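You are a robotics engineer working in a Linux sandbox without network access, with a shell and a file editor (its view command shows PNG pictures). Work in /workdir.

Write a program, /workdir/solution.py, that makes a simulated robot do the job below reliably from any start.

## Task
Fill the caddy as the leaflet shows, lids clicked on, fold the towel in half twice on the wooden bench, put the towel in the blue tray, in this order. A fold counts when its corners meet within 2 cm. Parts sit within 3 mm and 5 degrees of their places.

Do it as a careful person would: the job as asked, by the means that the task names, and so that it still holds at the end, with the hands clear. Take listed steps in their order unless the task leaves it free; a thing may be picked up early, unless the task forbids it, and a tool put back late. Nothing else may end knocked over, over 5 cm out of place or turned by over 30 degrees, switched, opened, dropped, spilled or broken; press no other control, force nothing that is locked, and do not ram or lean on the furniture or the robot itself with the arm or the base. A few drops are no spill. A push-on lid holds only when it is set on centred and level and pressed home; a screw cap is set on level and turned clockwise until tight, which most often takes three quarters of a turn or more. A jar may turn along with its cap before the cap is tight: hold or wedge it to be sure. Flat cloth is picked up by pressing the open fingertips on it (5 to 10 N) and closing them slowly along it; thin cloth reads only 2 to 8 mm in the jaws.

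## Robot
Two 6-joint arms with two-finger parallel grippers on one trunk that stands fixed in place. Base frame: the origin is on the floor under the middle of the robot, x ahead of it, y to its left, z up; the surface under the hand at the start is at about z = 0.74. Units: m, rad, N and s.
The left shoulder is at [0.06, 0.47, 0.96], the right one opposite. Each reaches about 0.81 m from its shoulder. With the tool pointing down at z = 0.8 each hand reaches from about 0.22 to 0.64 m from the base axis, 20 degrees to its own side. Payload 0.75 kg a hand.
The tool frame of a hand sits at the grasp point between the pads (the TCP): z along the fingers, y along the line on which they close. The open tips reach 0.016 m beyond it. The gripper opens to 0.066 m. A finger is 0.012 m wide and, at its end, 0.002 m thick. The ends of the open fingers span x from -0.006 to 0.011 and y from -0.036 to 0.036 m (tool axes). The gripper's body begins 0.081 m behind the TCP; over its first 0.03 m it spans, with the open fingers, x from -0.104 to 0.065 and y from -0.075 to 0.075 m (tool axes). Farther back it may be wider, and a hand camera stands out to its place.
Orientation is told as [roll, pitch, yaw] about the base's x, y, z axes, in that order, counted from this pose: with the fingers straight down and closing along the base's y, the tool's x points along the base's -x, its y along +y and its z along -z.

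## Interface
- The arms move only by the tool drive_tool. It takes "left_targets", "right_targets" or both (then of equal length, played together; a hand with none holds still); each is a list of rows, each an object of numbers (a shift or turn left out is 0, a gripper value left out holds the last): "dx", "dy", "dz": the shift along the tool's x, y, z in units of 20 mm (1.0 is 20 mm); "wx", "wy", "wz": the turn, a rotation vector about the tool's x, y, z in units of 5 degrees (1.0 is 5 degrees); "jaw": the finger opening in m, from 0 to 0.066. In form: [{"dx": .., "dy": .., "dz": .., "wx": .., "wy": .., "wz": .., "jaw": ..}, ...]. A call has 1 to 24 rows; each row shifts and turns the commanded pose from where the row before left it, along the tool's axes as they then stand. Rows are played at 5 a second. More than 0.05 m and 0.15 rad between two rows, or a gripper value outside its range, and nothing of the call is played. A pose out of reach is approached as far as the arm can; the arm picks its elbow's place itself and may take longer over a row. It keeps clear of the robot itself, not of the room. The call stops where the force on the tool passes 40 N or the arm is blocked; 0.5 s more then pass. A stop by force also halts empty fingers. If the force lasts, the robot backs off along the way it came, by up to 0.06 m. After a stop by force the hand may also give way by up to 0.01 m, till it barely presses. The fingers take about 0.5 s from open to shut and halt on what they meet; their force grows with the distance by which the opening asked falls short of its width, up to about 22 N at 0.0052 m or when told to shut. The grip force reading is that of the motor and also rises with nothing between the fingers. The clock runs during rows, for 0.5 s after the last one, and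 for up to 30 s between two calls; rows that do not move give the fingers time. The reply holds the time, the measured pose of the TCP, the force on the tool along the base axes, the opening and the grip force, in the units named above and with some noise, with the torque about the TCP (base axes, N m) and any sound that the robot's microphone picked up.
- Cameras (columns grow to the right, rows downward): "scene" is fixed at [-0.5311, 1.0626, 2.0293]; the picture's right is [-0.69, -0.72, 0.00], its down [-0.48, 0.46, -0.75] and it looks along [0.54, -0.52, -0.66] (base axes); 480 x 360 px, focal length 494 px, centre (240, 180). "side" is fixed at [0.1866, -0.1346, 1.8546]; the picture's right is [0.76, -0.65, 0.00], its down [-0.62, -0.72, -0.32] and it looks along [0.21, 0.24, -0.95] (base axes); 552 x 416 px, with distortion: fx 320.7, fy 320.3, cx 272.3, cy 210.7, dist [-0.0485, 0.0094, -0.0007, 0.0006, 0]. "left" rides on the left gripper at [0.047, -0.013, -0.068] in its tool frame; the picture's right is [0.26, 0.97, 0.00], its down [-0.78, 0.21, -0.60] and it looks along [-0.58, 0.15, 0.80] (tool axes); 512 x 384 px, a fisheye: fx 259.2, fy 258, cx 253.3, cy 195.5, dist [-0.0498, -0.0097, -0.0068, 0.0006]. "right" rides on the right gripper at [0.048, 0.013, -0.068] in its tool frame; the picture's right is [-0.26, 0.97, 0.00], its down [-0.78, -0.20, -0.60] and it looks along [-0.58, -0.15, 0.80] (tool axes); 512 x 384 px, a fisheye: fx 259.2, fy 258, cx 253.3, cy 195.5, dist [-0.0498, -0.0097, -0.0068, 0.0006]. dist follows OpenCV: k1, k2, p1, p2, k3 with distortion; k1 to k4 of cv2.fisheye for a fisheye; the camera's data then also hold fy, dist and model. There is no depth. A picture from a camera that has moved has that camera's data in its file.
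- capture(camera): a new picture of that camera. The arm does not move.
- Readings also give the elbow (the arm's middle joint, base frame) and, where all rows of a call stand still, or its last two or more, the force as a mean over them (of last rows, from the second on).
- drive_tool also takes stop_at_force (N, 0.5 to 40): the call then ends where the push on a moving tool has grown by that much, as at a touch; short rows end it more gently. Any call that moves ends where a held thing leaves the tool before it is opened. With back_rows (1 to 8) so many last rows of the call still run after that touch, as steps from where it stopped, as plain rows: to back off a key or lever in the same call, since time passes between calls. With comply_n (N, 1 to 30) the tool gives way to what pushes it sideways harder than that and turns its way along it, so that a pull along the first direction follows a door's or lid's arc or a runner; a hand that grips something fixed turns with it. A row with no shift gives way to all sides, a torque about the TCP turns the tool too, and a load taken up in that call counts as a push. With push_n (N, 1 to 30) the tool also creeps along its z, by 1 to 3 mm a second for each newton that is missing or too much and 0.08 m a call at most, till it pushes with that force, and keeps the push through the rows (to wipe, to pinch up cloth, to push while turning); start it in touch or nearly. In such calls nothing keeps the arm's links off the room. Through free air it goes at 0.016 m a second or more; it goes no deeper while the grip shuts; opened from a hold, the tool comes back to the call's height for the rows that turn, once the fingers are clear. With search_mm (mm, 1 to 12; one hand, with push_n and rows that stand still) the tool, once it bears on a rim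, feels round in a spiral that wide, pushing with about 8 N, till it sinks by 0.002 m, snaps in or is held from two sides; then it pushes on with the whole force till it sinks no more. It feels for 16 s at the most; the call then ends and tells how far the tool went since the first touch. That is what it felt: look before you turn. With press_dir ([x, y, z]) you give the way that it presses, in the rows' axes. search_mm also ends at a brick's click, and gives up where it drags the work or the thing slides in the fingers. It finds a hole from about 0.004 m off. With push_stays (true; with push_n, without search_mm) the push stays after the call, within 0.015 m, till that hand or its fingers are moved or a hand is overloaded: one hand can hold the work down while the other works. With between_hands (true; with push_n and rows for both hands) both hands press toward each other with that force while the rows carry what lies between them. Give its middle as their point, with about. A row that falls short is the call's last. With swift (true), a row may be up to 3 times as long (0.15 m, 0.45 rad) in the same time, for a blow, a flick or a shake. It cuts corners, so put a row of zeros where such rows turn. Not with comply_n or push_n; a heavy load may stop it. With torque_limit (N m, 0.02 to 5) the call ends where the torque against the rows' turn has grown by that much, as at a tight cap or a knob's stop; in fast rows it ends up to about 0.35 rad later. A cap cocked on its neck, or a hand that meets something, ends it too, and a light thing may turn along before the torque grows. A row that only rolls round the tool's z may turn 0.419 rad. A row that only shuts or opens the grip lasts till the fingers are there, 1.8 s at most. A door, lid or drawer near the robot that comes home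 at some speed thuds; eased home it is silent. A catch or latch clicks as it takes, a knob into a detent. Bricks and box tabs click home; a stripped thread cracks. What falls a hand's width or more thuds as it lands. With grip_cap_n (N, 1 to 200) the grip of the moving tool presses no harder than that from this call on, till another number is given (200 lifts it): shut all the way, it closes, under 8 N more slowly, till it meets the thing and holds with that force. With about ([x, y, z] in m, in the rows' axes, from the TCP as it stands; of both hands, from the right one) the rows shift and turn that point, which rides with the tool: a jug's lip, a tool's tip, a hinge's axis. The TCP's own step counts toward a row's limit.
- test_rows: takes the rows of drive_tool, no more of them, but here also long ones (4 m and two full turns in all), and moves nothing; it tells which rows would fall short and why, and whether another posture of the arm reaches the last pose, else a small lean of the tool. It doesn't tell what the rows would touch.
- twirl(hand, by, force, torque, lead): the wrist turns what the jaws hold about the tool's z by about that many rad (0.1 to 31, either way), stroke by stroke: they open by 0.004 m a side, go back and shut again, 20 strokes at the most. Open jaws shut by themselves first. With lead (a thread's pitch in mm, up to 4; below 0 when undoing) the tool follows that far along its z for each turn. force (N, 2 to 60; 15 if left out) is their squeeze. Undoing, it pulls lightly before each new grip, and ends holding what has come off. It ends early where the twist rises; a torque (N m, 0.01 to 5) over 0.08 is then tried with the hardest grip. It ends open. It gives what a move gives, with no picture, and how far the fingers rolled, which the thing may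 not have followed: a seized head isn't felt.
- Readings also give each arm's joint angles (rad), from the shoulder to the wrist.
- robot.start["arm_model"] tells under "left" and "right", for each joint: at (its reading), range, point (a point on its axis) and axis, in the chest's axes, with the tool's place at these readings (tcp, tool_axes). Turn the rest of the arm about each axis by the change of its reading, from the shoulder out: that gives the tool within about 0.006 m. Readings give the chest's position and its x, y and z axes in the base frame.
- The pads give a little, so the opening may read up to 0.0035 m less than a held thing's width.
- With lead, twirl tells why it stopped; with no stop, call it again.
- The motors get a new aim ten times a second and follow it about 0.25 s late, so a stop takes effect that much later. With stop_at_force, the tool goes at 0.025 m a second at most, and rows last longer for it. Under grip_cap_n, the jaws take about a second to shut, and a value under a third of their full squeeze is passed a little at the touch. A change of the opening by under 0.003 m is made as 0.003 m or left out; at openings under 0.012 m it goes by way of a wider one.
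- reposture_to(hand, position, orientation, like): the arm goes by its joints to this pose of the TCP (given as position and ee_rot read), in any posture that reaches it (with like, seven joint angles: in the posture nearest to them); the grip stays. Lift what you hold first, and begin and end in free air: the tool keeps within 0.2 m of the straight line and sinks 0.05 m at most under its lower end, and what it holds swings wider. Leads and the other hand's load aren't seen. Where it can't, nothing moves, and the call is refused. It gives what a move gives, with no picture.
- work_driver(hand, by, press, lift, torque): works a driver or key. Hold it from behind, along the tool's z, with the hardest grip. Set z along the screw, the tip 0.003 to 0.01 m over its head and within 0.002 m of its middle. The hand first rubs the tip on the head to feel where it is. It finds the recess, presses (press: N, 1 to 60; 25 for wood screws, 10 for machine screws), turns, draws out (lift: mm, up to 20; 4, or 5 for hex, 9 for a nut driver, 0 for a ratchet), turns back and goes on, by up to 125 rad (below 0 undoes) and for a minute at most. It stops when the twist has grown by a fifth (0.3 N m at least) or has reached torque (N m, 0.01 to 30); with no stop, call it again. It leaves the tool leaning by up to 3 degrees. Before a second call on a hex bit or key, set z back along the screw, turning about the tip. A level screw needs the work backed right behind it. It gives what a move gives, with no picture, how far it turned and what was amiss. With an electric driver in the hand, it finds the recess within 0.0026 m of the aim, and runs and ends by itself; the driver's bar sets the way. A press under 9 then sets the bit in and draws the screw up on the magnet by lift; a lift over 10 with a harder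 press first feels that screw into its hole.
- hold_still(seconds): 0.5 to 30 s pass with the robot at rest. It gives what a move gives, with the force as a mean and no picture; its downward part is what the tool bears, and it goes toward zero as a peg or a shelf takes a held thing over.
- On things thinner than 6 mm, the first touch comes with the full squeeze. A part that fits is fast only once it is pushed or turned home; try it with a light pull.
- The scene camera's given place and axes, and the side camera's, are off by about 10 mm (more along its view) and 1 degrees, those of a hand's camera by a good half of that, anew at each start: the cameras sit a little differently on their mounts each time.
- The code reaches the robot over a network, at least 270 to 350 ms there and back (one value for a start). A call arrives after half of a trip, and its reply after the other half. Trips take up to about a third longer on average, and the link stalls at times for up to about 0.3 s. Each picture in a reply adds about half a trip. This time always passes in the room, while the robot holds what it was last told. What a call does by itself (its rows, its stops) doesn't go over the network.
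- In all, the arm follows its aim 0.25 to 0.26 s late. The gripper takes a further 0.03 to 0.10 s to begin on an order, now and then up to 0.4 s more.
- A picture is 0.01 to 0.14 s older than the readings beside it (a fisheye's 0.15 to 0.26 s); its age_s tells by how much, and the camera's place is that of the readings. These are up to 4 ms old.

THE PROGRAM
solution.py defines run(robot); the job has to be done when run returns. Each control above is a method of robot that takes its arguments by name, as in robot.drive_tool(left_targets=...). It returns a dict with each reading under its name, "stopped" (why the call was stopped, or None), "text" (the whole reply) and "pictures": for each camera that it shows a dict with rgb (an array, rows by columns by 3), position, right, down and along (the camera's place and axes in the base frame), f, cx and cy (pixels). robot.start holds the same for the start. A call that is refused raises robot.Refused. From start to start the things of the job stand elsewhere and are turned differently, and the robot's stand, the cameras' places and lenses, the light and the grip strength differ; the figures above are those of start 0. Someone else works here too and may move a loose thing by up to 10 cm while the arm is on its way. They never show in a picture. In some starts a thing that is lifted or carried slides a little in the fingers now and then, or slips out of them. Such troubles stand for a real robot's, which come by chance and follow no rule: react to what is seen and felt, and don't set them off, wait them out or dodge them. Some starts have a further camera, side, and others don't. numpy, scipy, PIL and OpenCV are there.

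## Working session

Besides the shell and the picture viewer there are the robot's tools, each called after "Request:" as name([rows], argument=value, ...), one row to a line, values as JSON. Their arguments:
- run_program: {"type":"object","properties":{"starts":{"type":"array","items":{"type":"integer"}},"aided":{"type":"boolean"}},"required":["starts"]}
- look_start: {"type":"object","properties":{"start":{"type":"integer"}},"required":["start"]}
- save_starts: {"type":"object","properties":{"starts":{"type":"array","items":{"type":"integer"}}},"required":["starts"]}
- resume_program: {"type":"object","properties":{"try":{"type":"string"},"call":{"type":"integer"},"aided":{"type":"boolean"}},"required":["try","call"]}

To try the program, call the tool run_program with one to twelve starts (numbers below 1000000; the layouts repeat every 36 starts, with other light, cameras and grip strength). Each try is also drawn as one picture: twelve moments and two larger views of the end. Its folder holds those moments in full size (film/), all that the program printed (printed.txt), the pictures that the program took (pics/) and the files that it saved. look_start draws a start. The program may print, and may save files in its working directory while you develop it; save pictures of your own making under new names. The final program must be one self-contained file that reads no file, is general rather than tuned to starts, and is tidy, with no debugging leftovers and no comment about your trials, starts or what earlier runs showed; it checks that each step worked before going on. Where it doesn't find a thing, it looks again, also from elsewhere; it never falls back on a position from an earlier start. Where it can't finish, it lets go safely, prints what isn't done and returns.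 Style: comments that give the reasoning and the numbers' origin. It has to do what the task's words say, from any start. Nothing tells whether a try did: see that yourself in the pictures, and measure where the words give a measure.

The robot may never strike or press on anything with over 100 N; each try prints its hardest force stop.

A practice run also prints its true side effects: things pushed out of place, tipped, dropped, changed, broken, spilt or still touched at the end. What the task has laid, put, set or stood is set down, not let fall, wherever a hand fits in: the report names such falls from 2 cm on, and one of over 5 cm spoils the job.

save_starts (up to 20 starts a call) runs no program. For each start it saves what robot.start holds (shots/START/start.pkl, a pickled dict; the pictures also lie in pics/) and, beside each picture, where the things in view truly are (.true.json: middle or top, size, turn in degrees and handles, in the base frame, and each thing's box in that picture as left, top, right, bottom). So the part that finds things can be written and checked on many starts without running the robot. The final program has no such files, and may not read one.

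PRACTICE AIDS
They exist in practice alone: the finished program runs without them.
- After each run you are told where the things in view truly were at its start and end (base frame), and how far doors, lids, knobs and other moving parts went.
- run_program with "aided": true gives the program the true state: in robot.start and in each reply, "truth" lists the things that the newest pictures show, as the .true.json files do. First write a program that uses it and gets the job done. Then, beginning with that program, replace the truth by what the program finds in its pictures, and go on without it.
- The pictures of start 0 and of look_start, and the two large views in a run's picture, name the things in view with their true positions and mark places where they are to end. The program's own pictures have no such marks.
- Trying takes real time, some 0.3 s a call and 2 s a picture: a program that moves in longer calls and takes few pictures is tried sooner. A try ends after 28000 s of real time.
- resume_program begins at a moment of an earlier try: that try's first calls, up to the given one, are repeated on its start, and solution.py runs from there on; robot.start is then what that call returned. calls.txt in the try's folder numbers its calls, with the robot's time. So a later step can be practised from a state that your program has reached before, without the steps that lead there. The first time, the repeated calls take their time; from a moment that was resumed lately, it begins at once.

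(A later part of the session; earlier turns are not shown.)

Request:
run_program(starts=[322,323,324,325,326,327,328,329,330,331,332,333])

```text
start 322: the program ran to its end; ended at 957 s after 335 calls; force stops 0; side effects: none; picture: runs/092_start322/film.png
truly, at the start (base frame, m): topping caddy middle [0.395, 0.346, 0.755], turned 76.0 degrees; syrup bottle middle [0.476, 0.505, 0.799], turned -70.0 degrees; oil bottle middle [0.538, 0.354, 0.799], turned -31.0 degrees; sugar shaker middle [0.375, 0.506, 0.772], turned -129.0 degrees; cocoa shaker middle [0.64, 0.266, 0.772], turned -133.0 degrees; bottle lid middle [0.552, 0.496, 0.757], turned -105.0 degrees; bottle lid middle [0.656, 0.453, 0.757], turned 50.0 degrees; shaker lid middle [0.558, 0.268, 0.747], turned -76.0 degrees; shaker lid middle [0.731, 0.332, 0.747], turned -95.0 degrees; towel middle [0.502, 0.004, 0.741], its own corners [[0.336, -0.229, 0.741], [0.654, -0.233, 0.741], [0.661, 0.229, 0.741], [0.344, 0.232, 0.743]], 100% lying open; wooden bench top [0.61, 0.0, 0.74], turned -90.0 degrees; blue tray top [0.465, -0.365, 0.745], turned -90.0 degrees; blue tray middle [0.465, -0.365, 0.755], turned -90.0 degrees
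truly, at the end (base frame, m): topping caddy middle [0.394, 0.346, 0.755], turned 76.0 degrees; syrup bottle middle [0.356, 0.322, 0.807], turned 100.0 degrees; oil bottle middle [0.371, 0.382, 0.807], turned 179.0 degrees; sugar shaker middle [0.416, 0.308, 0.78], turned 60.0 degrees; cocoa shaker middle [0.431, 0.369, 0.78], turned 83.0 degrees; bottle lid middle [0.371, 0.382, 0.854], turned 39.0 degrees; bottle lid middle [0.356, 0.322, 0.854], turned -133.0 degrees; shaker lid middle [0.416, 0.308, 0.811], turned 122.0 degrees; shaker lid middle [0.431, 0.369, 0.811], turned 114.0 degrees; towel middle [0.452, -0.392, 0.754], its own corners [[0.503, -0.279, 0.753], [0.502, -0.277, 0.752], [0.503, -0.281, 0.748], [0.504, -0.285, 0.746]], 21% lying open; wooden bench top [0.61, 0.0, 0.74], turned -90.0 degrees; blue tray top [0.465, -0.365, 0.745], turned -90.0 degrees; blue tray middle [0.465, -0.365, 0.755], turned -90.0 degrees
Done: the caddy is filled and the folded towel lies in the tray.

start 323: the program ran to its end; ended at 543 s after 303 calls; force stops 0; side effects: none; picture: runs/092_start323/film.png
truly, at the start (base frame, m): topping caddy middle [0.377, 0.371, 0.755], turned -88.0 degrees; syrup bottle middle [0.434, 0.493, 0.799], turned -73.0 degrees; oil bottle middle [0.496, 0.374, 0.799], turned -16.0 degrees; sugar shaker middle [0.621, 0.594, 0.772], turned -16.0 degrees; cocoa shaker middle [0.533, 0.518, 0.772], turned 65.0 degrees; bottle lid middle [0.592, 0.434, 0.757], turned -121.0 degrees; bottle lid middle [0.29, 0.5, 0.757], turned -63.0 degrees; shaker lid middle [0.685, 0.356, 0.747], turned -3.0 degrees; shaker lid middle [0.597, 0.356, 0.747], turned 164.0 degrees; towel middle [0.452, 0.054, 0.741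], its own corners [[0.286, -0.179, 0.741], [0.604, -0.183, 0.741], [0.611, 0.279, 0.741], [0.294, 0.282, 0.743]], 100% lying open; wooden bench top [0.56, 0.05, 0.74], turned -90.0 degrees; blue tray top [0.415, -0.315, 0.745], turned -90.0 degrees; blue tray middle [0.415, -0.315, 0.755], turned -90.0 degrees
truly, at the end (base frame, m): topping caddy middle [0.377, 0.371, 0.755], turned -88.0 degrees; syrup bottle middle [0.407, 0.404, 0.807], turned -74.0 degrees; oil bottle middle [0.408, 0.342, 0.807], turned 0.0 degrees; sugar shaker middle [0.345, 0.401, 0.78], turned -26.0 degrees; cocoa shaker middle [0.347, 0.34, 0.78], turned 91.0 degrees; bottle lid middle [0.408, 0.342, 0.854], turned -115.0 degrees; bottle lid middle [0.407, 0.404, 0.854], turned -28.0 degrees; shaker lid middle [0.345, 0.401, 0.811], turned 19.0 degrees; shaker lid middle [0.347, 0.34, 0.811], turned 179.0 degrees; towel middle [0.408, -0.342, 0.753], its own corners [[0.464, -0.229, 0.751], [0.462, -0.228, 0.75], [0.458, -0.231, 0.747], [0.46, -0.236, 0.746]], 22% lying open; wooden bench top [0.56, 0.05, 0.74], turned -90.0 degrees; blue tray top [0.415, -0.315, 0.745], turned -90.0 degrees; blue tray middle [0.415, -0.315, 0.755], turned -90.0 degrees
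Done: the caddy is filled and the folded towel lies in the tray.

start 324: the program ran to its end; ended at 612 s after 319 calls; force stops 0; side effects: none; picture: runs/092_start324/film.png
truly, at the start (base frame, m): topping caddy middle [0.378, 0.372, 0.755], turned -93.0 degrees; syrup bottle middle [0.579, 0.334, 0.799], turned -173.0 degrees; oil bottle middle [0.547, 0.628, 0.799], turned -78.0 degrees; sugar shaker middle [0.42, 0.554, 0.772], turned -99.0 degrees; cocoa shaker middle [0.645, 0.557, 0.772], turned 7.0 degrees; bottle lid middle [0.398, 0.484, 0.757], turned -155.0 degrees; bottle lid middle [0.356, 0.554, 0.757], turned 43.0 degrees; shaker lid middle [0.754, 0.345, 0.747], turned -170.0 degrees; shaker lid middle [0.609, 0.406, 0.747], turned -11.0 degrees; towel middle [0.452, 0.054, 0.741], its own corners [[0.286, -0.179, 0.741], [0.604, -0.183, 0.741], [0.611, 0.279, 0.741], [0.294, 0.282, 0.743]], 100% lying open; wooden bench top [0.56, 0.05, 0.74], turned -90.0 degrees; blue tray top [0.415, -0.315, 0.745], turned -90.0 degrees; blue tray middle [0.415, -0.315, 0.755], turned -90.0 degrees; topping set leaflet middle [0.769, 0.044, 0.873], turned -84.0 degrees
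truly, at the end (base frame, m): topping caddy middle [0.377, 0.372, 0.755], turned -93.0 degrees; syrup bottle middle [0.409, 0.402, 0.807], turned -161.0 degrees; oil bottle middle [0.405, 0.339, 0.807], turned -70.0 degrees; sugar shaker middle [0.347, 0.405, 0.78], turned -115.0 degrees; cocoa shaker middle [0.345, 0.344, 0.78], turned 27.0 degrees; bottle lid middle [0.405, 0.339, 0.854], turned -139.0 degrees; bottle lid middle [0.409, 0.402, 0.854], turned 44.0 degrees; shaker lid middle [0.345, 0.344, 0.811], turned 146.0 degrees; shaker lid middle [0.347, 0.405, 0.811], turned -7.0 degrees; towel middle [0.4, -0.341, 0.755], its own corners [[0.456, -0.228, 0.75], [0.452, -0.226, 0.749], [0.452, -0.227, 0.747], [0.455, -0.233, 0.746]], 22% lying open; wooden bench top [0.56, 0.05, 0.74], turned -90.0 degrees; blue tray top [0.415, -0.315, 0.745], turned -90.0 degrees; blue tray middle [0.415, -0.315, 0.755], turned -90.0 degrees
Done: the caddy is filled and the folded towel lies in the tray.

start 325: the program ran to its end; ended at 504 s after 296 calls; force stops 0; side effects: none; picture: runs/092_start325/film.png
truly, at the start (base frame, m): topping caddy middle [0.335, 0.405, 0.755], turned -89.0 degrees; syrup bottle middle [0.757, 0.385, 0.799], turned -43.0 degrees; oil bottle middle [0.587, 0.401, 0.799], turned 126.0 degrees; sugar shaker middle [0.555, 0.505, 0.772], turned 92.0 degrees; cocoa shaker middle [0.484, 0.4, 0.772], turned -149.0 degrees; bottle lid middle [0.525, 0.315, 0.757], turned 18.0 degrees; bottle lid middle [0.649, 0.578, 0.757], turned 133.0 degrees; shaker lid middle [0.278, 0.556, 0.747], turned -27.0 degrees; shaker lid middle [0.446, 0.489, 0.747], turned 150.0 degrees; towel middle [0.452, 0.054, 0.741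], its own corners [[0.286, -0.179, 0.741], [0.604, -0.183, 0.741], [0.611, 0.279, 0.741], [0.294, 0.282, 0.743]], 100% lying open; wooden bench top [0.56, 0.05, 0.74], turned -90.0 degrees; blue tray top [0.415, -0.315, 0.745], turned -90.0 degrees; blue tray middle [0.415, -0.315, 0.755], turned -90.0 degrees
truly, at the end (base frame, m): topping caddy middle [0.335, 0.405, 0.755], turned -89.0 degrees; syrup bottle middle [0.365, 0.436, 0.807], turned 14.0 degrees; oil bottle middle [0.366, 0.374, 0.807], turned 165.0 degrees; sugar shaker middle [0.303, 0.436, 0.78], turned 118.0 degrees; cocoa shaker middle [0.305, 0.374, 0.78], turned -108.0 degrees; bottle lid middle [0.365, 0.436, 0.854], turned 38.0 degrees; bottle lid middle [0.366, 0.374, 0.854], turned 124.0 degrees; shaker lid middle [0.305, 0.374, 0.811], turned 3.0 degrees; shaker lid middle [0.303, 0.436, 0.811], turned -133.0 degrees; towel middle [0.452, 0.054, 0.741], its own corners [[0.286, -0.179, 0.741], [0.604, -0.183, 0.741], [0.611, 0.279, 0.741], [0.294, 0.282, 0.743]], 100% lying open; wooden bench top [0.56, 0.05, 0.74], turned -90.0 degrees; blue tray top [0.415, -0.315, 0.745], turned -90.0 degrees; blue tray middle [0.415, -0.315, 0.755], turned -90.0 degrees; topping set leaflet middle [0.749, 0.013, 0.873], turned -94.0 degrees
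Stopped, as the towel cannot be picked up. Not done: the first fold, the second fold, putting the towel in the tray.

start 326: the program ran to its end; ended at 602 s after 323 calls; force stops 0; side effects: none; picture: runs/092_start326/film.png
truly, at the start (base frame, m): topping caddy middle [0.423, 0.366, 0.755], turned -88.0 degrees; syrup bottle middle [0.606, 0.498, 0.799], turned -50.0 degrees; oil bottle middle [0.54, 0.392, 0.799], turned 175.0 degrees; sugar shaker middle [0.693, 0.428, 0.772], turned 12.0 degrees; cocoa shaker middle [0.63, 0.382, 0.772], turned 100.0 degrees; bottle lid middle [0.324, 0.53, 0.757], turned -134.0 degrees; bottle lid middle [0.424, 0.567, 0.757], turned 80.0 degrees; shaker lid middle [0.526, 0.541, 0.747], turned 5.0 degrees; shaker lid middle [0.57, 0.312, 0.747], turned -76.0 degrees; towel middle [0.452, 0.054, 0.741], its own corners [[0.286, -0.179, 0.741], [0.604, -0.183, 0.741], [0.611, 0.279, 0.741], [0.294, 0.282, 0.743]], 100% lying open; wooden bench top [0.56, 0.05, 0.74], turned -90.0 degrees; blue tray top [0.415, -0.315, 0.745], turned -90.0 degrees; blue tray middle [0.415, -0.315, 0.755], turned -90.0 degrees; topping set leaflet middle [0.761, 0.103, 0.873], turned -96.0 degrees
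truly, at the end (base frame, m): topping caddy middle [0.423, 0.366, 0.755], turned -88.0 degrees; syrup bottle middle [0.453, 0.398, 0.807], turned -50.0 degrees; oil bottle middle [0.454, 0.337, 0.807], turned -113.0 degrees; sugar shaker middle [0.39, 0.397, 0.78], turned 18.0 degrees; cocoa shaker middle [0.392, 0.335, 0.78], turned 134.0 degrees; bottle lid middle [0.454, 0.337, 0.854], turned -114.0 degrees; bottle lid middle [0.453, 0.398, 0.854], turned 69.0 degrees; shaker lid middle [0.39, 0.397, 0.811], turned -9.0 degrees; shaker lid middle [0.392, 0.335, 0.811], turned -27.0 degrees; towel middle [0.406, -0.34, 0.754], its own corners [[0.451, -0.228, 0.752], [0.451, -0.227, 0.75], [0.45, -0.226, 0.747], [0.452, -0.228, 0.746]], 22% lying open; wooden bench top [0.56, 0.05, 0.74], turned -90.0 degrees; blue tray top [0.415, -0.315, 0.745], turned -90.0 degrees; blue tray middle [0.415, -0.315, 0.755], turned -90.0 degrees
Done: the caddy is filled and the folded towel lies in the tray.

start 327: the program ran to its end; ended at 911 s after 359 calls; force stops 0; side effects: none; picture: runs/092_start327/film.png
truly, at the start (base frame, m): topping caddy middle [0.272, 0.323, 0.755], turned -91.0 degrees; syrup bottle middle [0.478, 0.332, 0.799], turned 111.0 degrees; oil bottle middle [0.569, 0.428, 0.799], turned 66.0 degrees; sugar shaker middle [0.389, 0.399, 0.772], turned 84.0 degrees; cocoa shaker middle [0.486, 0.532, 0.772], turned -131.0 degrees; bottle lid middle [0.453, 0.456, 0.757], turned 95.0 degrees; bottle lid middle [0.381, 0.471, 0.757], turned 12.0 degrees; shaker lid middle [0.383, 0.283, 0.747], turned -26.0 degrees; shaker lid middle [0.645, 0.349, 0.747], turned -134.0 degrees; towel middle [0.402, 0.004, 0.741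], its own corners [[0.236, -0.229, 0.741], [0.554, -0.233, 0.741], [0.561, 0.229, 0.741], [0.244, 0.232, 0.743]], 100% lying open; wooden bench top [0.51, 0.0, 0.74], turned -90.0 degrees; blue tray top [0.365, -0.365, 0.745], turned -90.0 degrees
truly, at the end (base frame, m): topping caddy middle [0.272, 0.324, 0.755], turned -91.0 degrees; syrup bottle middle [0.304, 0.355, 0.807], turned 128.0 degrees; oil bottle middle [0.302, 0.293, 0.807], turned 100.0 degrees; sugar shaker middle [0.242, 0.357, 0.78], turned 96.0 degrees; cocoa shaker middle [0.24, 0.295, 0.78], turned -110.0 degrees; bottle lid middle [0.304, 0.355, 0.854], turned 96.0 degrees; bottle lid middle [0.302, 0.293, 0.854], turned 31.0 degrees; shaker lid middle [0.24, 0.295, 0.811], turned 103.0 degrees; shaker lid middle [0.242, 0.357, 0.811], turned -123.0 degrees; towel middle [0.347, -0.392, 0.753], its own corners [[0.397, -0.284, 0.756], [0.394, -0.279, 0.755], [0.401, -0.275, 0.747], [0.404, -0.281, 0.746]], 22% lying open; wooden bench top [0.51, 0.0, 0.74], turned -90.0 degrees; blue tray top [0.365, -0.365, 0.745], turned -90.0 degrees; blue tray middle [0.365, -0.365, 0.755], turned -90.0 degrees
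Done: the caddy is filled and the folded towel lies in the tray.

start 328: the program ran to its end; ended at 602 s after 340 calls; force stops 0; side effects: none; picture: runs/092_start328/film.png
truly, at the start (base frame, m): topping caddy middle [0.308, 0.408, 0.755], turned -85.0 degrees; syrup bottle middle [0.539, 0.469, 0.799], turned 88.0 degrees; oil bottle middle [0.344, 0.546, 0.799], turned 67.0 degrees; sugar shaker middle [0.419, 0.569, 0.772], turned -48.0 degrees; cocoa shaker middle [0.753, 0.49, 0.772], turned -7.0 degrees; bottle lid middle [0.438, 0.406, 0.757], turned -171.0 degrees; bottle lid middle [0.62, 0.515, 0.757], turned -66.0 degrees; shaker lid middle [0.527, 0.317, 0.747], turned -124.0 degrees; shaker lid middle [0.595, 0.349, 0.747], turned 77.0 degrees; towel middle [0.41, 0.055, 0.741], its own corners [[0.234, -0.171, 0.741], [0.551, -0.188, 0.741], [0.579, 0.272, 0.741], [0.262, 0.29, 0.743]], 100% lying open; wooden bench top [0.56, 0.05, 0.74], turned -90.0 degrees; blue tray top [0.415, -0.315, 0.745], turned -90.0 degrees; blue tray middle [0.415, -0.315, 0.755], turned -90.0 degrees
truly, at the end (base frame, m): topping caddy middle [0.308, 0.408, 0.755], turned -85.0 degrees; syrup bottle middle [0.335, 0.443, 0.807], turned 93.0 degrees; oil bottle middle [0.341, 0.381, 0.807], turned 88.0 degrees; sugar shaker middle [0.274, 0.436, 0.78], turned -29.0 degrees; cocoa shaker middle [0.28, 0.376, 0.78], turned 36.0 degrees; bottle lid middle [0.341, 0.381, 0.854], turned -166.0 degrees; bottle lid middle [0.335, 0.443, 0.854], turned -66.0 degrees; shaker lid middle [0.28, 0.376, 0.811], turned -101.0 degrees; shaker lid middle [0.274, 0.436, 0.811], turned 95.0 degrees; towel middle [0.415, -0.347, 0.754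], its own corners [[0.478, -0.24, 0.753], [0.48, -0.245, 0.752], [0.478, -0.245, 0.747], [0.481, -0.251, 0.746]], 21% lying open; wooden bench top [0.56, 0.05, 0.74], turned -90.0 degrees; blue tray top [0.415, -0.315, 0.745], turned -90.0 degrees; blue tray middle [0.415, -0.315, 0.755], turned -90.0 degrees
Done: the caddy is filled and the folded towel lies in the tray.

start 329: the program ran to its end; ended at 905 s after 333 calls; force stops 0; side effects: none; picture: runs/092_start329/film.png
truly, at the start (base frame, m): topping caddy middle [0.326, 0.36, 0.755], turned -92.0 degrees; syrup bottle middle [0.797, 0.372, 0.799], turned -175.0 degrees; oil bottle middle [0.639, 0.44, 0.799], turned 38.0 degrees; sugar shaker middle [0.671, 0.339, 0.772], turned 57.0 degrees; cocoa shaker middle [0.341, 0.502, 0.772], turned 148.0 degrees; bottle lid middle [0.447, 0.574, 0.757], turned -73.0 degrees; bottle lid middle [0.656, 0.53, 0.757], turned 168.0 degrees; shaker lid middle [0.504, 0.312, 0.747], turned 3.0 degrees; shaker lid middle [0.553, 0.389, 0.747], turned 26.0 degrees; towel middle [0.402, 0.053, 0.741], its own corners [[0.232, -0.177, 0.741], [0.55, -0.186, 0.741], [0.565, 0.275, 0.741], [0.248, 0.284, 0.743]], 100% lying open; wooden bench top [0.56, 0.05, 0.74], turned -90.0 degrees; blue tray top [0.415, -0.315, 0.745], turned -90.0 degrees; blue tray middle [0.415, -0.315, 0.755], turned -90.0 degrees
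truly, at the end (base frame, m): topping caddy middle [0.326, 0.36, 0.755], turned -92.0 degrees; syrup bottle middle [0.359, 0.39, 0.807], turned 131.0 degrees; oil bottle middle [0.356, 0.329, 0.807], turned 67.0 degrees; sugar shaker middle [0.295, 0.391, 0.78], turned 69.0 degrees; cocoa shaker middle [0.294, 0.331, 0.78], turned 179.0 degrees; bottle lid middle [0.359, 0.39, 0.854], turned -90.0 degrees; bottle lid middle [0.356, 0.329, 0.854], turned 161.0 degrees; shaker lid middle [0.295, 0.391, 0.811], turned 20.0 degrees; shaker lid middle [0.294, 0.331, 0.811], turned 34.0 degrees; towel middle [0.394, -0.343, 0.753], its own corners [[0.441, -0.236, 0.752], [0.432, -0.23, 0.752], [0.441, -0.227, 0.747], [0.443, -0.228, 0.746]], 22% lying open; wooden bench top [0.56, 0.05, 0.74], turned -90.0 degrees; blue tray top [0.415, -0.315, 0.745], turned -90.0 degrees; blue tray middle [0.415, -0.315, 0.755], turned -90.0 degrees
Done: the caddy is filled and the folded towel lies in the tray.

start 330: the program ran to its end; ended at 665 s after 357 calls; force stops 0; side effects: none; picture: runs/092_start330/film.png
truly, at the start (base frame, m): topping caddy middle [0.337, 0.37, 0.755], turned -92.0 degrees; syrup bottle middle [0.439, 0.573, 0.799], turned 39.0 degrees; oil bottle middle [0.773, 0.398, 0.799], turned -78.0 degrees; sugar shaker middle [0.636, 0.378, 0.772], turned 166.0 degrees; cocoa shaker middle [0.462, 0.465, 0.772], turned -72.0 degrees; bottle lid middle [0.442, 0.341, 0.757], turned 148.0 degrees; bottle lid middle [0.468, 0.402, 0.757], turned -90.0 degrees; shaker lid middle [0.526, 0.35, 0.747], turned -95.0 degrees; shaker lid middle [0.64, 0.475, 0.747], turned -62.0 degrees; towel middle [0.452, 0.054, 0.741],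 its own corners [[0.286, -0.179, 0.741], [0.604, -0.183, 0.741], [0.611, 0.279, 0.741], [0.294, 0.282, 0.743]], 100% lying open; wooden bench top [0.56, 0.05, 0.74], turned -90.0 degrees; blue tray top [0.415, -0.315, 0.745], turned -90.0 degrees; blue tray middle [0.415, -0.315, 0.755], turned -90.0 degrees
truly, at the end (base frame, m): topping caddy middle [0.336, 0.371, 0.755], turned -92.0 degrees; syrup bottle middle [0.368, 0.402, 0.807], turned 27.0 degrees; oil bottle middle [0.366, 0.34, 0.807], turned -98.0 degrees; sugar shaker middle [0.306, 0.404, 0.78], turned 170.0 degrees; cocoa shaker middle [0.305, 0.341, 0.78], turned -42.0 degrees; bottle lid middle [0.366, 0.34, 0.854], turned -65.0 degrees; bottle lid middle [0.368, 0.402, 0.854], turned -14.0 degrees; shaker lid middle [0.306, 0.404, 0.811], turned -82.0 degrees; shaker lid middle [0.305, 0.341, 0.811], turned -64.0 degrees; towel middle [0.401, -0.342, 0.756], its own corners [[0.458, -0.237, 0.75], [0.444, -0.225, 0.752], [0.449, -0.228, 0.748], [0.453, -0.234, 0.746]], 22% lying open; wooden bench top [0.56, 0.05, 0.74], turned -90.0 degrees; blue tray top [0.415, -0.315, 0.745], turned -90.0 degrees; blue tray middle [0.415, -0.315, 0.755], turned -90.0 degrees
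Done: the caddy is filled and the folded towel lies in the tray.

start 331: the program ran to its end; ended at 803 s after 297 calls; force stops 0; side effects: none; picture: runs/092_start331/film.png
truly, at the start (base frame, m): topping caddy middle [0.368, 0.35, 0.755], turned -89.0 degrees; syrup bottle middle [0.695, 0.237, 0.799], turned 51.0 degrees; oil bottle middle [0.442, 0.468, 0.799], turned 106.0 degrees; sugar shaker middle [0.619, 0.446, 0.772], turned 172.0 degrees; cocoa shaker middle [0.533, 0.55, 0.772], turned -130.0 degrees; bottle lid middle [0.517, 0.3, 0.757], turned 62.0 degrees; bottle lid middle [0.556, 0.364, 0.757], turned 12.0 degrees; shaker lid middle [0.601, 0.284, 0.747], turned -30.0 degrees; shaker lid middle [0.609, 0.561, 0.747], turned 74.0 degrees; towel middle [0.532, -0.008, 0.741], its own corners [[0.365, -0.24, 0.741], [0.682, -0.246, 0.741], [0.692, 0.216, 0.741], [0.375, 0.221, 0.743]], 100% lying open; wooden bench top [0.61, 0.0, 0.74], turned -90.0 degrees; blue tray top [0.465, -0.365, 0.745], turned -90.0 degrees
truly, at the end (base frame, m): topping caddy middle [0.368, 0.35, 0.755], turned -89.0 degrees; syrup bottle middle [0.399, 0.383, 0.807], turned 103.0 degrees; oil bottle middle [0.399, 0.32, 0.807], turned 136.0 degrees; sugar shaker middle [0.336, 0.381, 0.78], turned 174.0 degrees; cocoa shaker middle [0.337, 0.32, 0.78], turned -108.0 degrees; bottle lid middle [0.399, 0.32, 0.854], turned 82.0 degrees; bottle lid middle [0.399, 0.383, 0.854], turned 24.0 degrees; shaker lid middle [0.336, 0.381, 0.811], turned -11.0 degrees; shaker lid middle [0.337, 0.32, 0.811], turned 65.0 degrees; towel middle [0.467, -0.389, 0.752], its own corners [[0.546, -0.291, 0.746], [0.548, -0.302, 0.747], [0.531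, -0.284, 0.746], [0.509, -0.286, 0.746]], 23% lying open; wooden bench top [0.61, 0.0, 0.74], turned -90.0 degrees; blue tray top [0.465, -0.365, 0.745], turned -90.0 degrees; blue tray middle [0.465, -0.365, 0.755], turned -90.0 degrees
Done: the caddy is filled and the folded towel lies in the tray.

start 332: the program ran to its end; ended at 866 s after 321 calls; force stops 0; side effects: none; picture: runs/092_start332/film.png
truly, at the start (base frame, m): topping caddy middle [0.323, 0.341, 0.755], turned -92.0 degrees; syrup bottle middle [0.457, 0.288, 0.799], turned -13.0 degrees; oil bottle middle [0.354, 0.463, 0.799], turned 172.0 degrees; sugar shaker middle [0.677, 0.442, 0.772], turned -91.0 degrees; cocoa shaker middle [0.67, 0.264, 0.772], turned -142.0 degrees; bottle lid middle [0.579, 0.365, 0.757], turned 149.0 degrees; bottle lid middle [0.54, 0.428, 0.757], turned -177.0 degrees; shaker lid middle [0.598, 0.258, 0.747], turned -77.0 degrees; shaker lid middle [0.526, 0.294, 0.747], turned -20.0 degrees; towel middle [0.442, -0.055, 0.741], its own corners [[0.281, -0.292, 0.741], [0.599, -0.289, 0.741], [0.596, 0.173, 0.741], [0.279, 0.17, 0.743]], 100% lying open; wooden bench top [0.56, -0.05, 0.74], turned -90.0 degrees; blue tray top [0.415, -0.415, 0.745], turned -90.0 degrees; topping set leaflet middle [0.755, -0.025, 0.873], turned -90.0 degrees
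truly, at the end (base frame, m): topping caddy middle [0.323, 0.341, 0.755], turned -92.0 degrees; syrup bottle middle [0.354, 0.371, 0.807], turned 9.0 degrees; oil bottle middle [0.354, 0.31, 0.807], turned -158.0 degrees; sugar shaker middle [0.294, 0.373, 0.78], turned -89.0 degrees; cocoa shaker middle [0.291, 0.313, 0.78], turned -106.0 degrees; bottle lid middle [0.354, 0.371, 0.854], turned 161.0 degrees; bottle lid middle [0.354, 0.31, 0.854], turned -171.0 degrees; shaker lid middle [0.294, 0.373, 0.811], turned -55.0 degrees; shaker lid middle [0.291, 0.313, 0.811], turned 0.0 degrees; towel middle [0.402, -0.443, 0.755], its own corners [[0.458, -0.334, 0.752], [0.45, -0.328, 0.752], [0.449, -0.326, 0.747], [0.45, -0.331, 0.746]], 22% lying open; wooden bench top [0.56, -0.05, 0.74], turned -90.0 degrees; blue tray top [0.415, -0.415, 0.745], turned -90.0 degrees; blue tray middle [0.415, -0.415, 0.755], turned -90.0 degrees
Done: the caddy is filled and the folded towel lies in the tray.

start 333: the program did not end by itself; ended at 27 s after 15 calls; force stops 0; side effects: none; picture: runs/092_start333/film.png
truly, at the start (base frame, m): topping caddy middle [0.35, 0.377, 0.755], turned -94.0 degrees; syrup bottle middle [0.649, 0.343, 0.799], turned -70.0 degrees; oil bottle middle [0.756, 0.324, 0.799], turned 28.0 degrees; sugar shaker middle [0.663, 0.493, 0.772], turned 134.0 degrees; cocoa shaker middle [0.56, 0.347, 0.772], turned -120.0 degrees; bottle lid middle [0.509, 0.447, 0.757], turned -65.0 degrees; bottle lid middle [0.38, 0.505, 0.757], turned 33.0 degrees; shaker lid middle [0.573, 0.502, 0.747], turned 99.0 degrees; shaker lid middle [0.669, 0.417, 0.747], turned 65.0 degrees; towel middle [0.412, 0.053,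 0.741], its own corners [[0.262, -0.191, 0.741], [0.579, -0.173, 0.741], [0.556, 0.288, 0.741], [0.239, 0.27, 0.743]], 100% lying open; wooden bench top [0.56, 0.05, 0.74], turned -90.0 degrees; blue tray top [0.415, -0.315, 0.745], turned -90.0 degrees; blue tray middle [0.415, -0.315, 0.755], turned -90.0 degrees; topping set leaflet middle [0.74, 0.025, 0.873], turned -96.0 degrees
truly, at the end (base frame, m): topping caddy middle [0.35, 0.377, 0.755], turned -94.0 degrees; syrup bottle middle [0.649, 0.343, 0.799], turned -70.0 degrees; oil bottle middle [0.756, 0.324, 0.799], turned 28.0 degrees; sugar shaker middle [0.663, 0.493, 0.772], turned 134.0 degrees; cocoa shaker middle [0.56, 0.347, 0.772], turned -120.0 degrees; bottle lid middle [0.509, 0.447, 0.757], turned -65.0 degrees; bottle lid middle [0.38, 0.505, 0.757], turned 33.0 degrees; shaker lid middle [0.573, 0.502, 0.747], turned 99.0 degrees; shaker lid middle [0.669, 0.417, 0.747], turned 65.0 degrees; towel middle [0.412, 0.053, 0.741], its own corners [[0.262, -0.191, 0.741], [0.579, -0.173, 0.741], [0.556, 0.288, 0.741], [0.239, 0.27, 0.743]], 100% lying open; wooden bench top [0.56, 0.05, 0.74], turned -90.0 degrees; blue tray top [0.415, -0.315, 0.745], turned -90.0 degrees; blue tray middle [0.415, -0.315, 0.755], turned -90.0 degrees
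```

```bash
cd /workdir; for d in runs/092*; do echo "$d: $(cat $d/printed.txt | tr '\n' ' ' | cut -c1-200)"; done
```

```text
runs/092_start322: Done: the caddy is filled and the folded towel lies in the tray. 
runs/092_start323: Done: the caddy is filled and the folded towel lies in the tray. 
runs/092_start324: Done: the caddy is filled and the folded towel lies in the tray. 
runs/092_start325: Stopped, as the towel cannot be picked up. Not done: the first fold, the second fold, putting the towel in the tray. 
runs/092_start326: Done: the caddy is filled and the folded towel lies in the tray. 
runs/092_start327: Done: the caddy is filled and the folded towel lies in the tray. 
runs/092_start328: Done: the caddy is filled and the folded towel lies in the tray. 
runs/092_start329: Done: the caddy is filled and the folded towel lies in the tray. 
runs/092_start330: Done: the caddy is filled and the folded towel lies in the tray. 
runs/092_start331: Done: the caddy is filled and the folded towel lies in the tray. 
runs/092_start332: Done: the caddy is filled and the folded towel lies in the tray. 
runs/092_start333: 
```

```bash
cd /workdir; ls runs/092_start333 runs/092_start333/pics; cat runs/092_start333/calls.txt; cat runs/092_start333/printed.txt; echo ----; cat runs/092_start325/printed.txt; tail -30 runs/092_start325/calls.txt; ls runs/092_start325/pics | tail -12; wc -l src/*.py
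```

```text
runs/092_start333:
calls.txt
film
film.png
pics
printed.txt
solution.py

runs/092_start333/pics:
000_left.json
000_left.png
000_right.json
000_right.png
000_scene.json
000_scene.png
000_side.json
000_side.png
002_left.json
002_left.png
003_right.json
003_right.png
006_left.json
006_left.png
007_right.json
007_right.png
009_left.json
009_left.png
011_right.json
011_right.png
014_left.json
014_left.png
016_left.json
016_left.png
019_left.json
019_left.png
1 3.0 s drive_tool
2 3.4 s capture
3 4.1 s capture
4 7.0 s drive_tool
5 7.5 s capture
6 8.2 s capture
7 11.9 s drive_tool
8 12.2 s capture
9 12.9 s capture
10 20.4 s drive_tool
11 20.8 s capture
12 23.3 s drive_tool
13 23.7 s capture
14 26.4 s drive_tool
15 26.8 s capture
----
Stopped, as the towel cannot be picked up. Not done: the first fold, the second fold, putting the towel in the tray.
267 464.8 s drive_tool
268 465.1 s capture
269 465.7 s capture
270 467.9 s drive_tool
271 468.4 s capture
272 469.0 s capture
273 470.7 s drive_tool
274 472.4 s drive_tool
275 474.2 s drive_tool
276 476.3 s drive_tool
277 479.4 s drive_tool
278 479.8 s capture
279 480.5 s capture
280 482.0 s drive_tool
281 482.3 s capture
282 482.9 s capture
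283 484.5 s drive_tool
284 484.9 s capture
285 485.5 s capture
286 490.4 s drive_tool
287 490.8 s capture
288 491.4 s capture
289 493.6 s drive_tool
290 494.0 s capture
291 494.7 s capture
292 496.4 s drive_tool
293 498.1 s drive_tool
294 499.6 s drive_tool
295 502.0 s drive_tool
296 503.6 s drive_tool
324_left.json
324_left.png
325_right.json
325_right.png
327_left.json
327_left.png
328_right.json
328_right.png
331_left.json
331_left.png
332_right.json
332_right.png
   515 src/a_base.py
   107 src/b_calib.py
   261 src/c_shapes.py
    70 src/d_find.py
   132 src/e_clothsee.py
    68 src/f_cloth.py
   315 src/g_towel.py
   513 src/h_caddy.py
    37 src/i_run.py
  2018 total
```

```bash
cd /workdir; cat src/i_run.py; cat src/b_calib.py
```

```text
# ---------------------------------------------------------------- the job

def let_go(rig, filler):
    """Sets down what the hands hold and takes them up, clear of the work."""
    try:
        if filler.item:
            filler.put_down()
        arms = [arm for arm in rig.arms if arm.jaw < 0.001 and not filler.item]     # shut on the towel
        if arms:
            rig.play({arm: arm.path(holding(arm, at_height(arm.goal[0], BENCH_Z + 0.035), arm.goal[1]), step=0.012)
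                      for arm in arms}, free=False)
            release_cloth(rig, arms)
        rig.play({arm: arm.path(holding(arm, at_height(arm.goal[0], max(arm.goal[0][2], 0.95)), arm.goal[1]), step=0.015)
                  for arm in rig.arms})
    except (Trouble, rig.robot.Refused) as trouble:
        print(f'The hands could not be cleared: {trouble}.')


def run(robot):
    rig = Rig(robot)
    filler = Filler(rig)
    undone = ['filling the caddy', 'the first fold', 'the second fold', 'putting the towel in the tray']
    try:
        filler.fill()
        undone.pop(0)
        ends, tray = first_fold(rig, filler.caddy)
        undone.pop(0)
        packet, corners_meet = second_fold(rig, draw_aside(rig, ends, tray))
        undone.pop(0)
        put_in_tray(rig, packet, tray)
        print('Done: the caddy is filled and the folded towel lies in the tray.' if corners_meet else
              "The caddy is filled and the towel is in the tray, but the second fold's corners were not seen to meet.")
    except (Trouble, robot.Refused) as trouble:
        print(f"Stopped, as {trouble}. Not done: {', '.join(undone)}.")
        let_go(rig, filler)


# ---------------------------------------------------------------- calibration on the bench's edges

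# The bench top measures 0.68 by 1.30 m and stands square to the robot, its middle within 0.1 m of the place below.
BENCH_HALF = np.array([0.34, 0.65, 0])
BENCH_MIDDLE = np.array([0.56, 0.03, BENCH_Z])
OUTWARD = np.array([[-1.0, 0, 0], [0, 1, 0], [0, -1, 0]])    # its back edge lies in shadow


def bench_edges(view):
    """For each edge of the bench that the view shows: its outward way and pixels along it."""
    wood = grow(grow(view.is_wood(), -2), 2)
    inner = np.argwhere(grow(wood, -2))[::23, ::-1]
    rim = np.argwhere(wood & ~grow(wood, -1) & ~grow(view.hidden, 4))[:, ::-1]
    rim = rim[(rim > 5).all(1) & (rim < np.array(wood.shape[::-1]) - 6).all(1)]
    rim, inner = (pixels[view.camera.rays(pixels)[:, 2] < -0.3] for pixels in (rim, inner))
    rim_rays, inner_rays, places = view.camera.rays(rim), view.camera.rays(inner), view.camera.on_plane(rim)
    slack = 0.11 + 0.4 * np.linalg.norm(places - view.camera.position, axis=1) ** 2   # 6 degrees, seen aslant
    smooth = cv2.GaussianBlur(view.rgb.astype(np.float32), (0, 0), 0.8)
    pick = np.random.default_rng(0)
    for outward in OUTWARD:
        near = np.flatnonzero(np.abs((places - BENCH_MIDDLE) @ outward - BENCH_HALF @ np.abs(outward)) < slack)
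        if len(near) < 60:
            continue
        # A straight edge and the camera span a plane. Try those through pairs of rim pixels: the bench's
        # edge runs about the right way, has many rim pixels on it and next to no wood beyond it.
        normals = unit(np.cross(*rim_rays[pick.choice(near, (2, 800))]))
        normals *= np.sign(normals @ outward)[:, None]
        square = unit(normals * [1, 1, 0]) @ outward > math.cos(16 * DEG)
        on = np.abs(normals @ rim_rays[near].T) < 0.005
        score = on.sum(1) * square * ((normals @ inner_rays.T > 0.01).mean(1) < 0.01)
        if score.max() < 60:
            continue
        chosen = near[on[np.argmax(score)]]
        chosen = chosen[np.argsort(places[chosen] @ np.cross(outward, UP))]
        chosen = chosen[np.linspace(0, len(chosen) - 1, 16).astype(int)]
        # The mask ends a little early, as colours blur: go on to the steepest change.
        across = unit(view.camera.project(view.camera.position + rim_rays[chosen] + normals[np.argmax(score)] * 0.01)
                      - rim[chosen])
        steps = np.arange(-2, 4.6, 0.25)
        profile = sample(smooth, rim[chosen, None] + across[:, None] * steps[:, None])
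        change = np.linalg.norm(profile[:, 4:] - profile[:, :-4], axis=-1)
        yield outward, rim[chosen] + across * steps[2:-2][np.argmax(change, 1), None]


def calibrate(views):
    """Finds each arm's wrist error from views of the bench's edges. Returns the bench's middle."""
    arms = list(dict.fromkeys(view.arm for view in views))
    whose = [arms.index(view.arm) for view in views]
    seen = [(i, outward, ray) for i, view in enumerate(views)
            for outward, pixels in bench_edges(view) for ray in view.arm.mount.rays(pixels)]
    index, outward, rays = (np.array(column) for column in zip(*seen))
    spins = np.array([view.arm.wrist_axes(view.joints) for view in views])
    positions, readings = (np.array([view.reading[k] for view in views]) for k in (0, 1))
    mounts = np.array([view.arm.mount.position for view in views])
    size = 2 + 6 * len(arms)

    # The unknowns count in their expected sizes: the bench's place 0.1 m, wrist offsets 3 degrees,
    # the mount's turn 0.5 degrees, and a single view's own error 0.6 degrees and 2 mm.
    def unpack(x):
        per_arm, per_view = x[2:size].reshape(-1, 6), x[size:].reshape(-1, 6)
        return (BENCH_MIDDLE + np.r_[x[:2], 0] * 0.1, per_arm[:, :3] * 3 * DEG, per_arm[:, 3:] * 0.5 * DEG,
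                per_view[:, :3] * 0.6 * DEG, per_view[:, 3:] * 0.002)

    def tool_turns(wrists, strays):
        first, second, third = (turns(spins[:, k] * wrists[whose, k, None]) for k in range(3))
        return turns(strays) @ first @ second @ third @ readings

    def residuals(x):
        middle, wrists, twists, strays, shifts = unpack(x)
        axes = tool_turns(wrists, strays)
        eyes = (positions + shifts + np.einsum('nij,nj->ni', axes, mounts))[index]
        gap = ((middle - eyes) * outward).sum(1) + np.abs(outward) @ BENCH_HALF
        normals = unit(outward * (eyes[:, 2:] - BENCH_Z) + UP * gap[:, None])
        miss = np.einsum('nij,nj,ni->n', (axes @ turns(twists)[whose])[index], rays, normals) / 0.004
        return np.r_[x, miss / (1 + (miss / limit) ** 2) ** 0.45]

    x = np.zeros(size + 6 * len(views))
    for limit in (30, 6, 2):    # pixels; ever less weight for what lies far off
        x = least_squares(residuals, x, method='lm', ftol=1e-3).x
    middle, wrists, twists, strays, _ = unpack(x)
    for arm, wrist, twist in zip(arms, wrists, twists):
        arm.wrist_error, arm.mount = wrist, arm.mount.moved(twist=twist)
        arm.wood = np.median([view.wood for view in views if view.arm is arm], 0)
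        arm.goal = arm.position, arm.axes
    for view, axes in zip(views, tool_turns(wrists, strays)):
        view.place(axes)
    calibrate.debug = x[size:].reshape(-1, 6), residuals(x)[len(x):], index, outward, twists  #D
    return middle


# Where the left hand looks from (the right one mirrors it): place, yaw and lean. Between them they show
# the whole working area and two edges of the bench, with each wrist joint turned differently.
LOOKOUTS = [((0.30, 0.22, 1.06), -10, -10), ((0.32, 0.38, 1.02), -40, 0), ((0.47, 0.28, 1.03), -100, 0)]


def survey(rig, shift=(0, 0, 0)):
    """Looks over the bench with both hands and calibrates them on the way. Returns the views."""
    views = []
    for place, yaw, lean in LOOKOUTS:
        rig.play({arm: arm.path((np.add(place, shift) * [1, arm.side, 1], tool_axes(yaw * DEG * arm.side, lean * DEG)),
                                jaw=OPEN, rest=2) for arm in rig.arms})
        rig.robot.tag='cal'  #D
        views += [rig.look(arm) for arm in rig.arms]
    rig.bench = calibrate(views)
    return views
```

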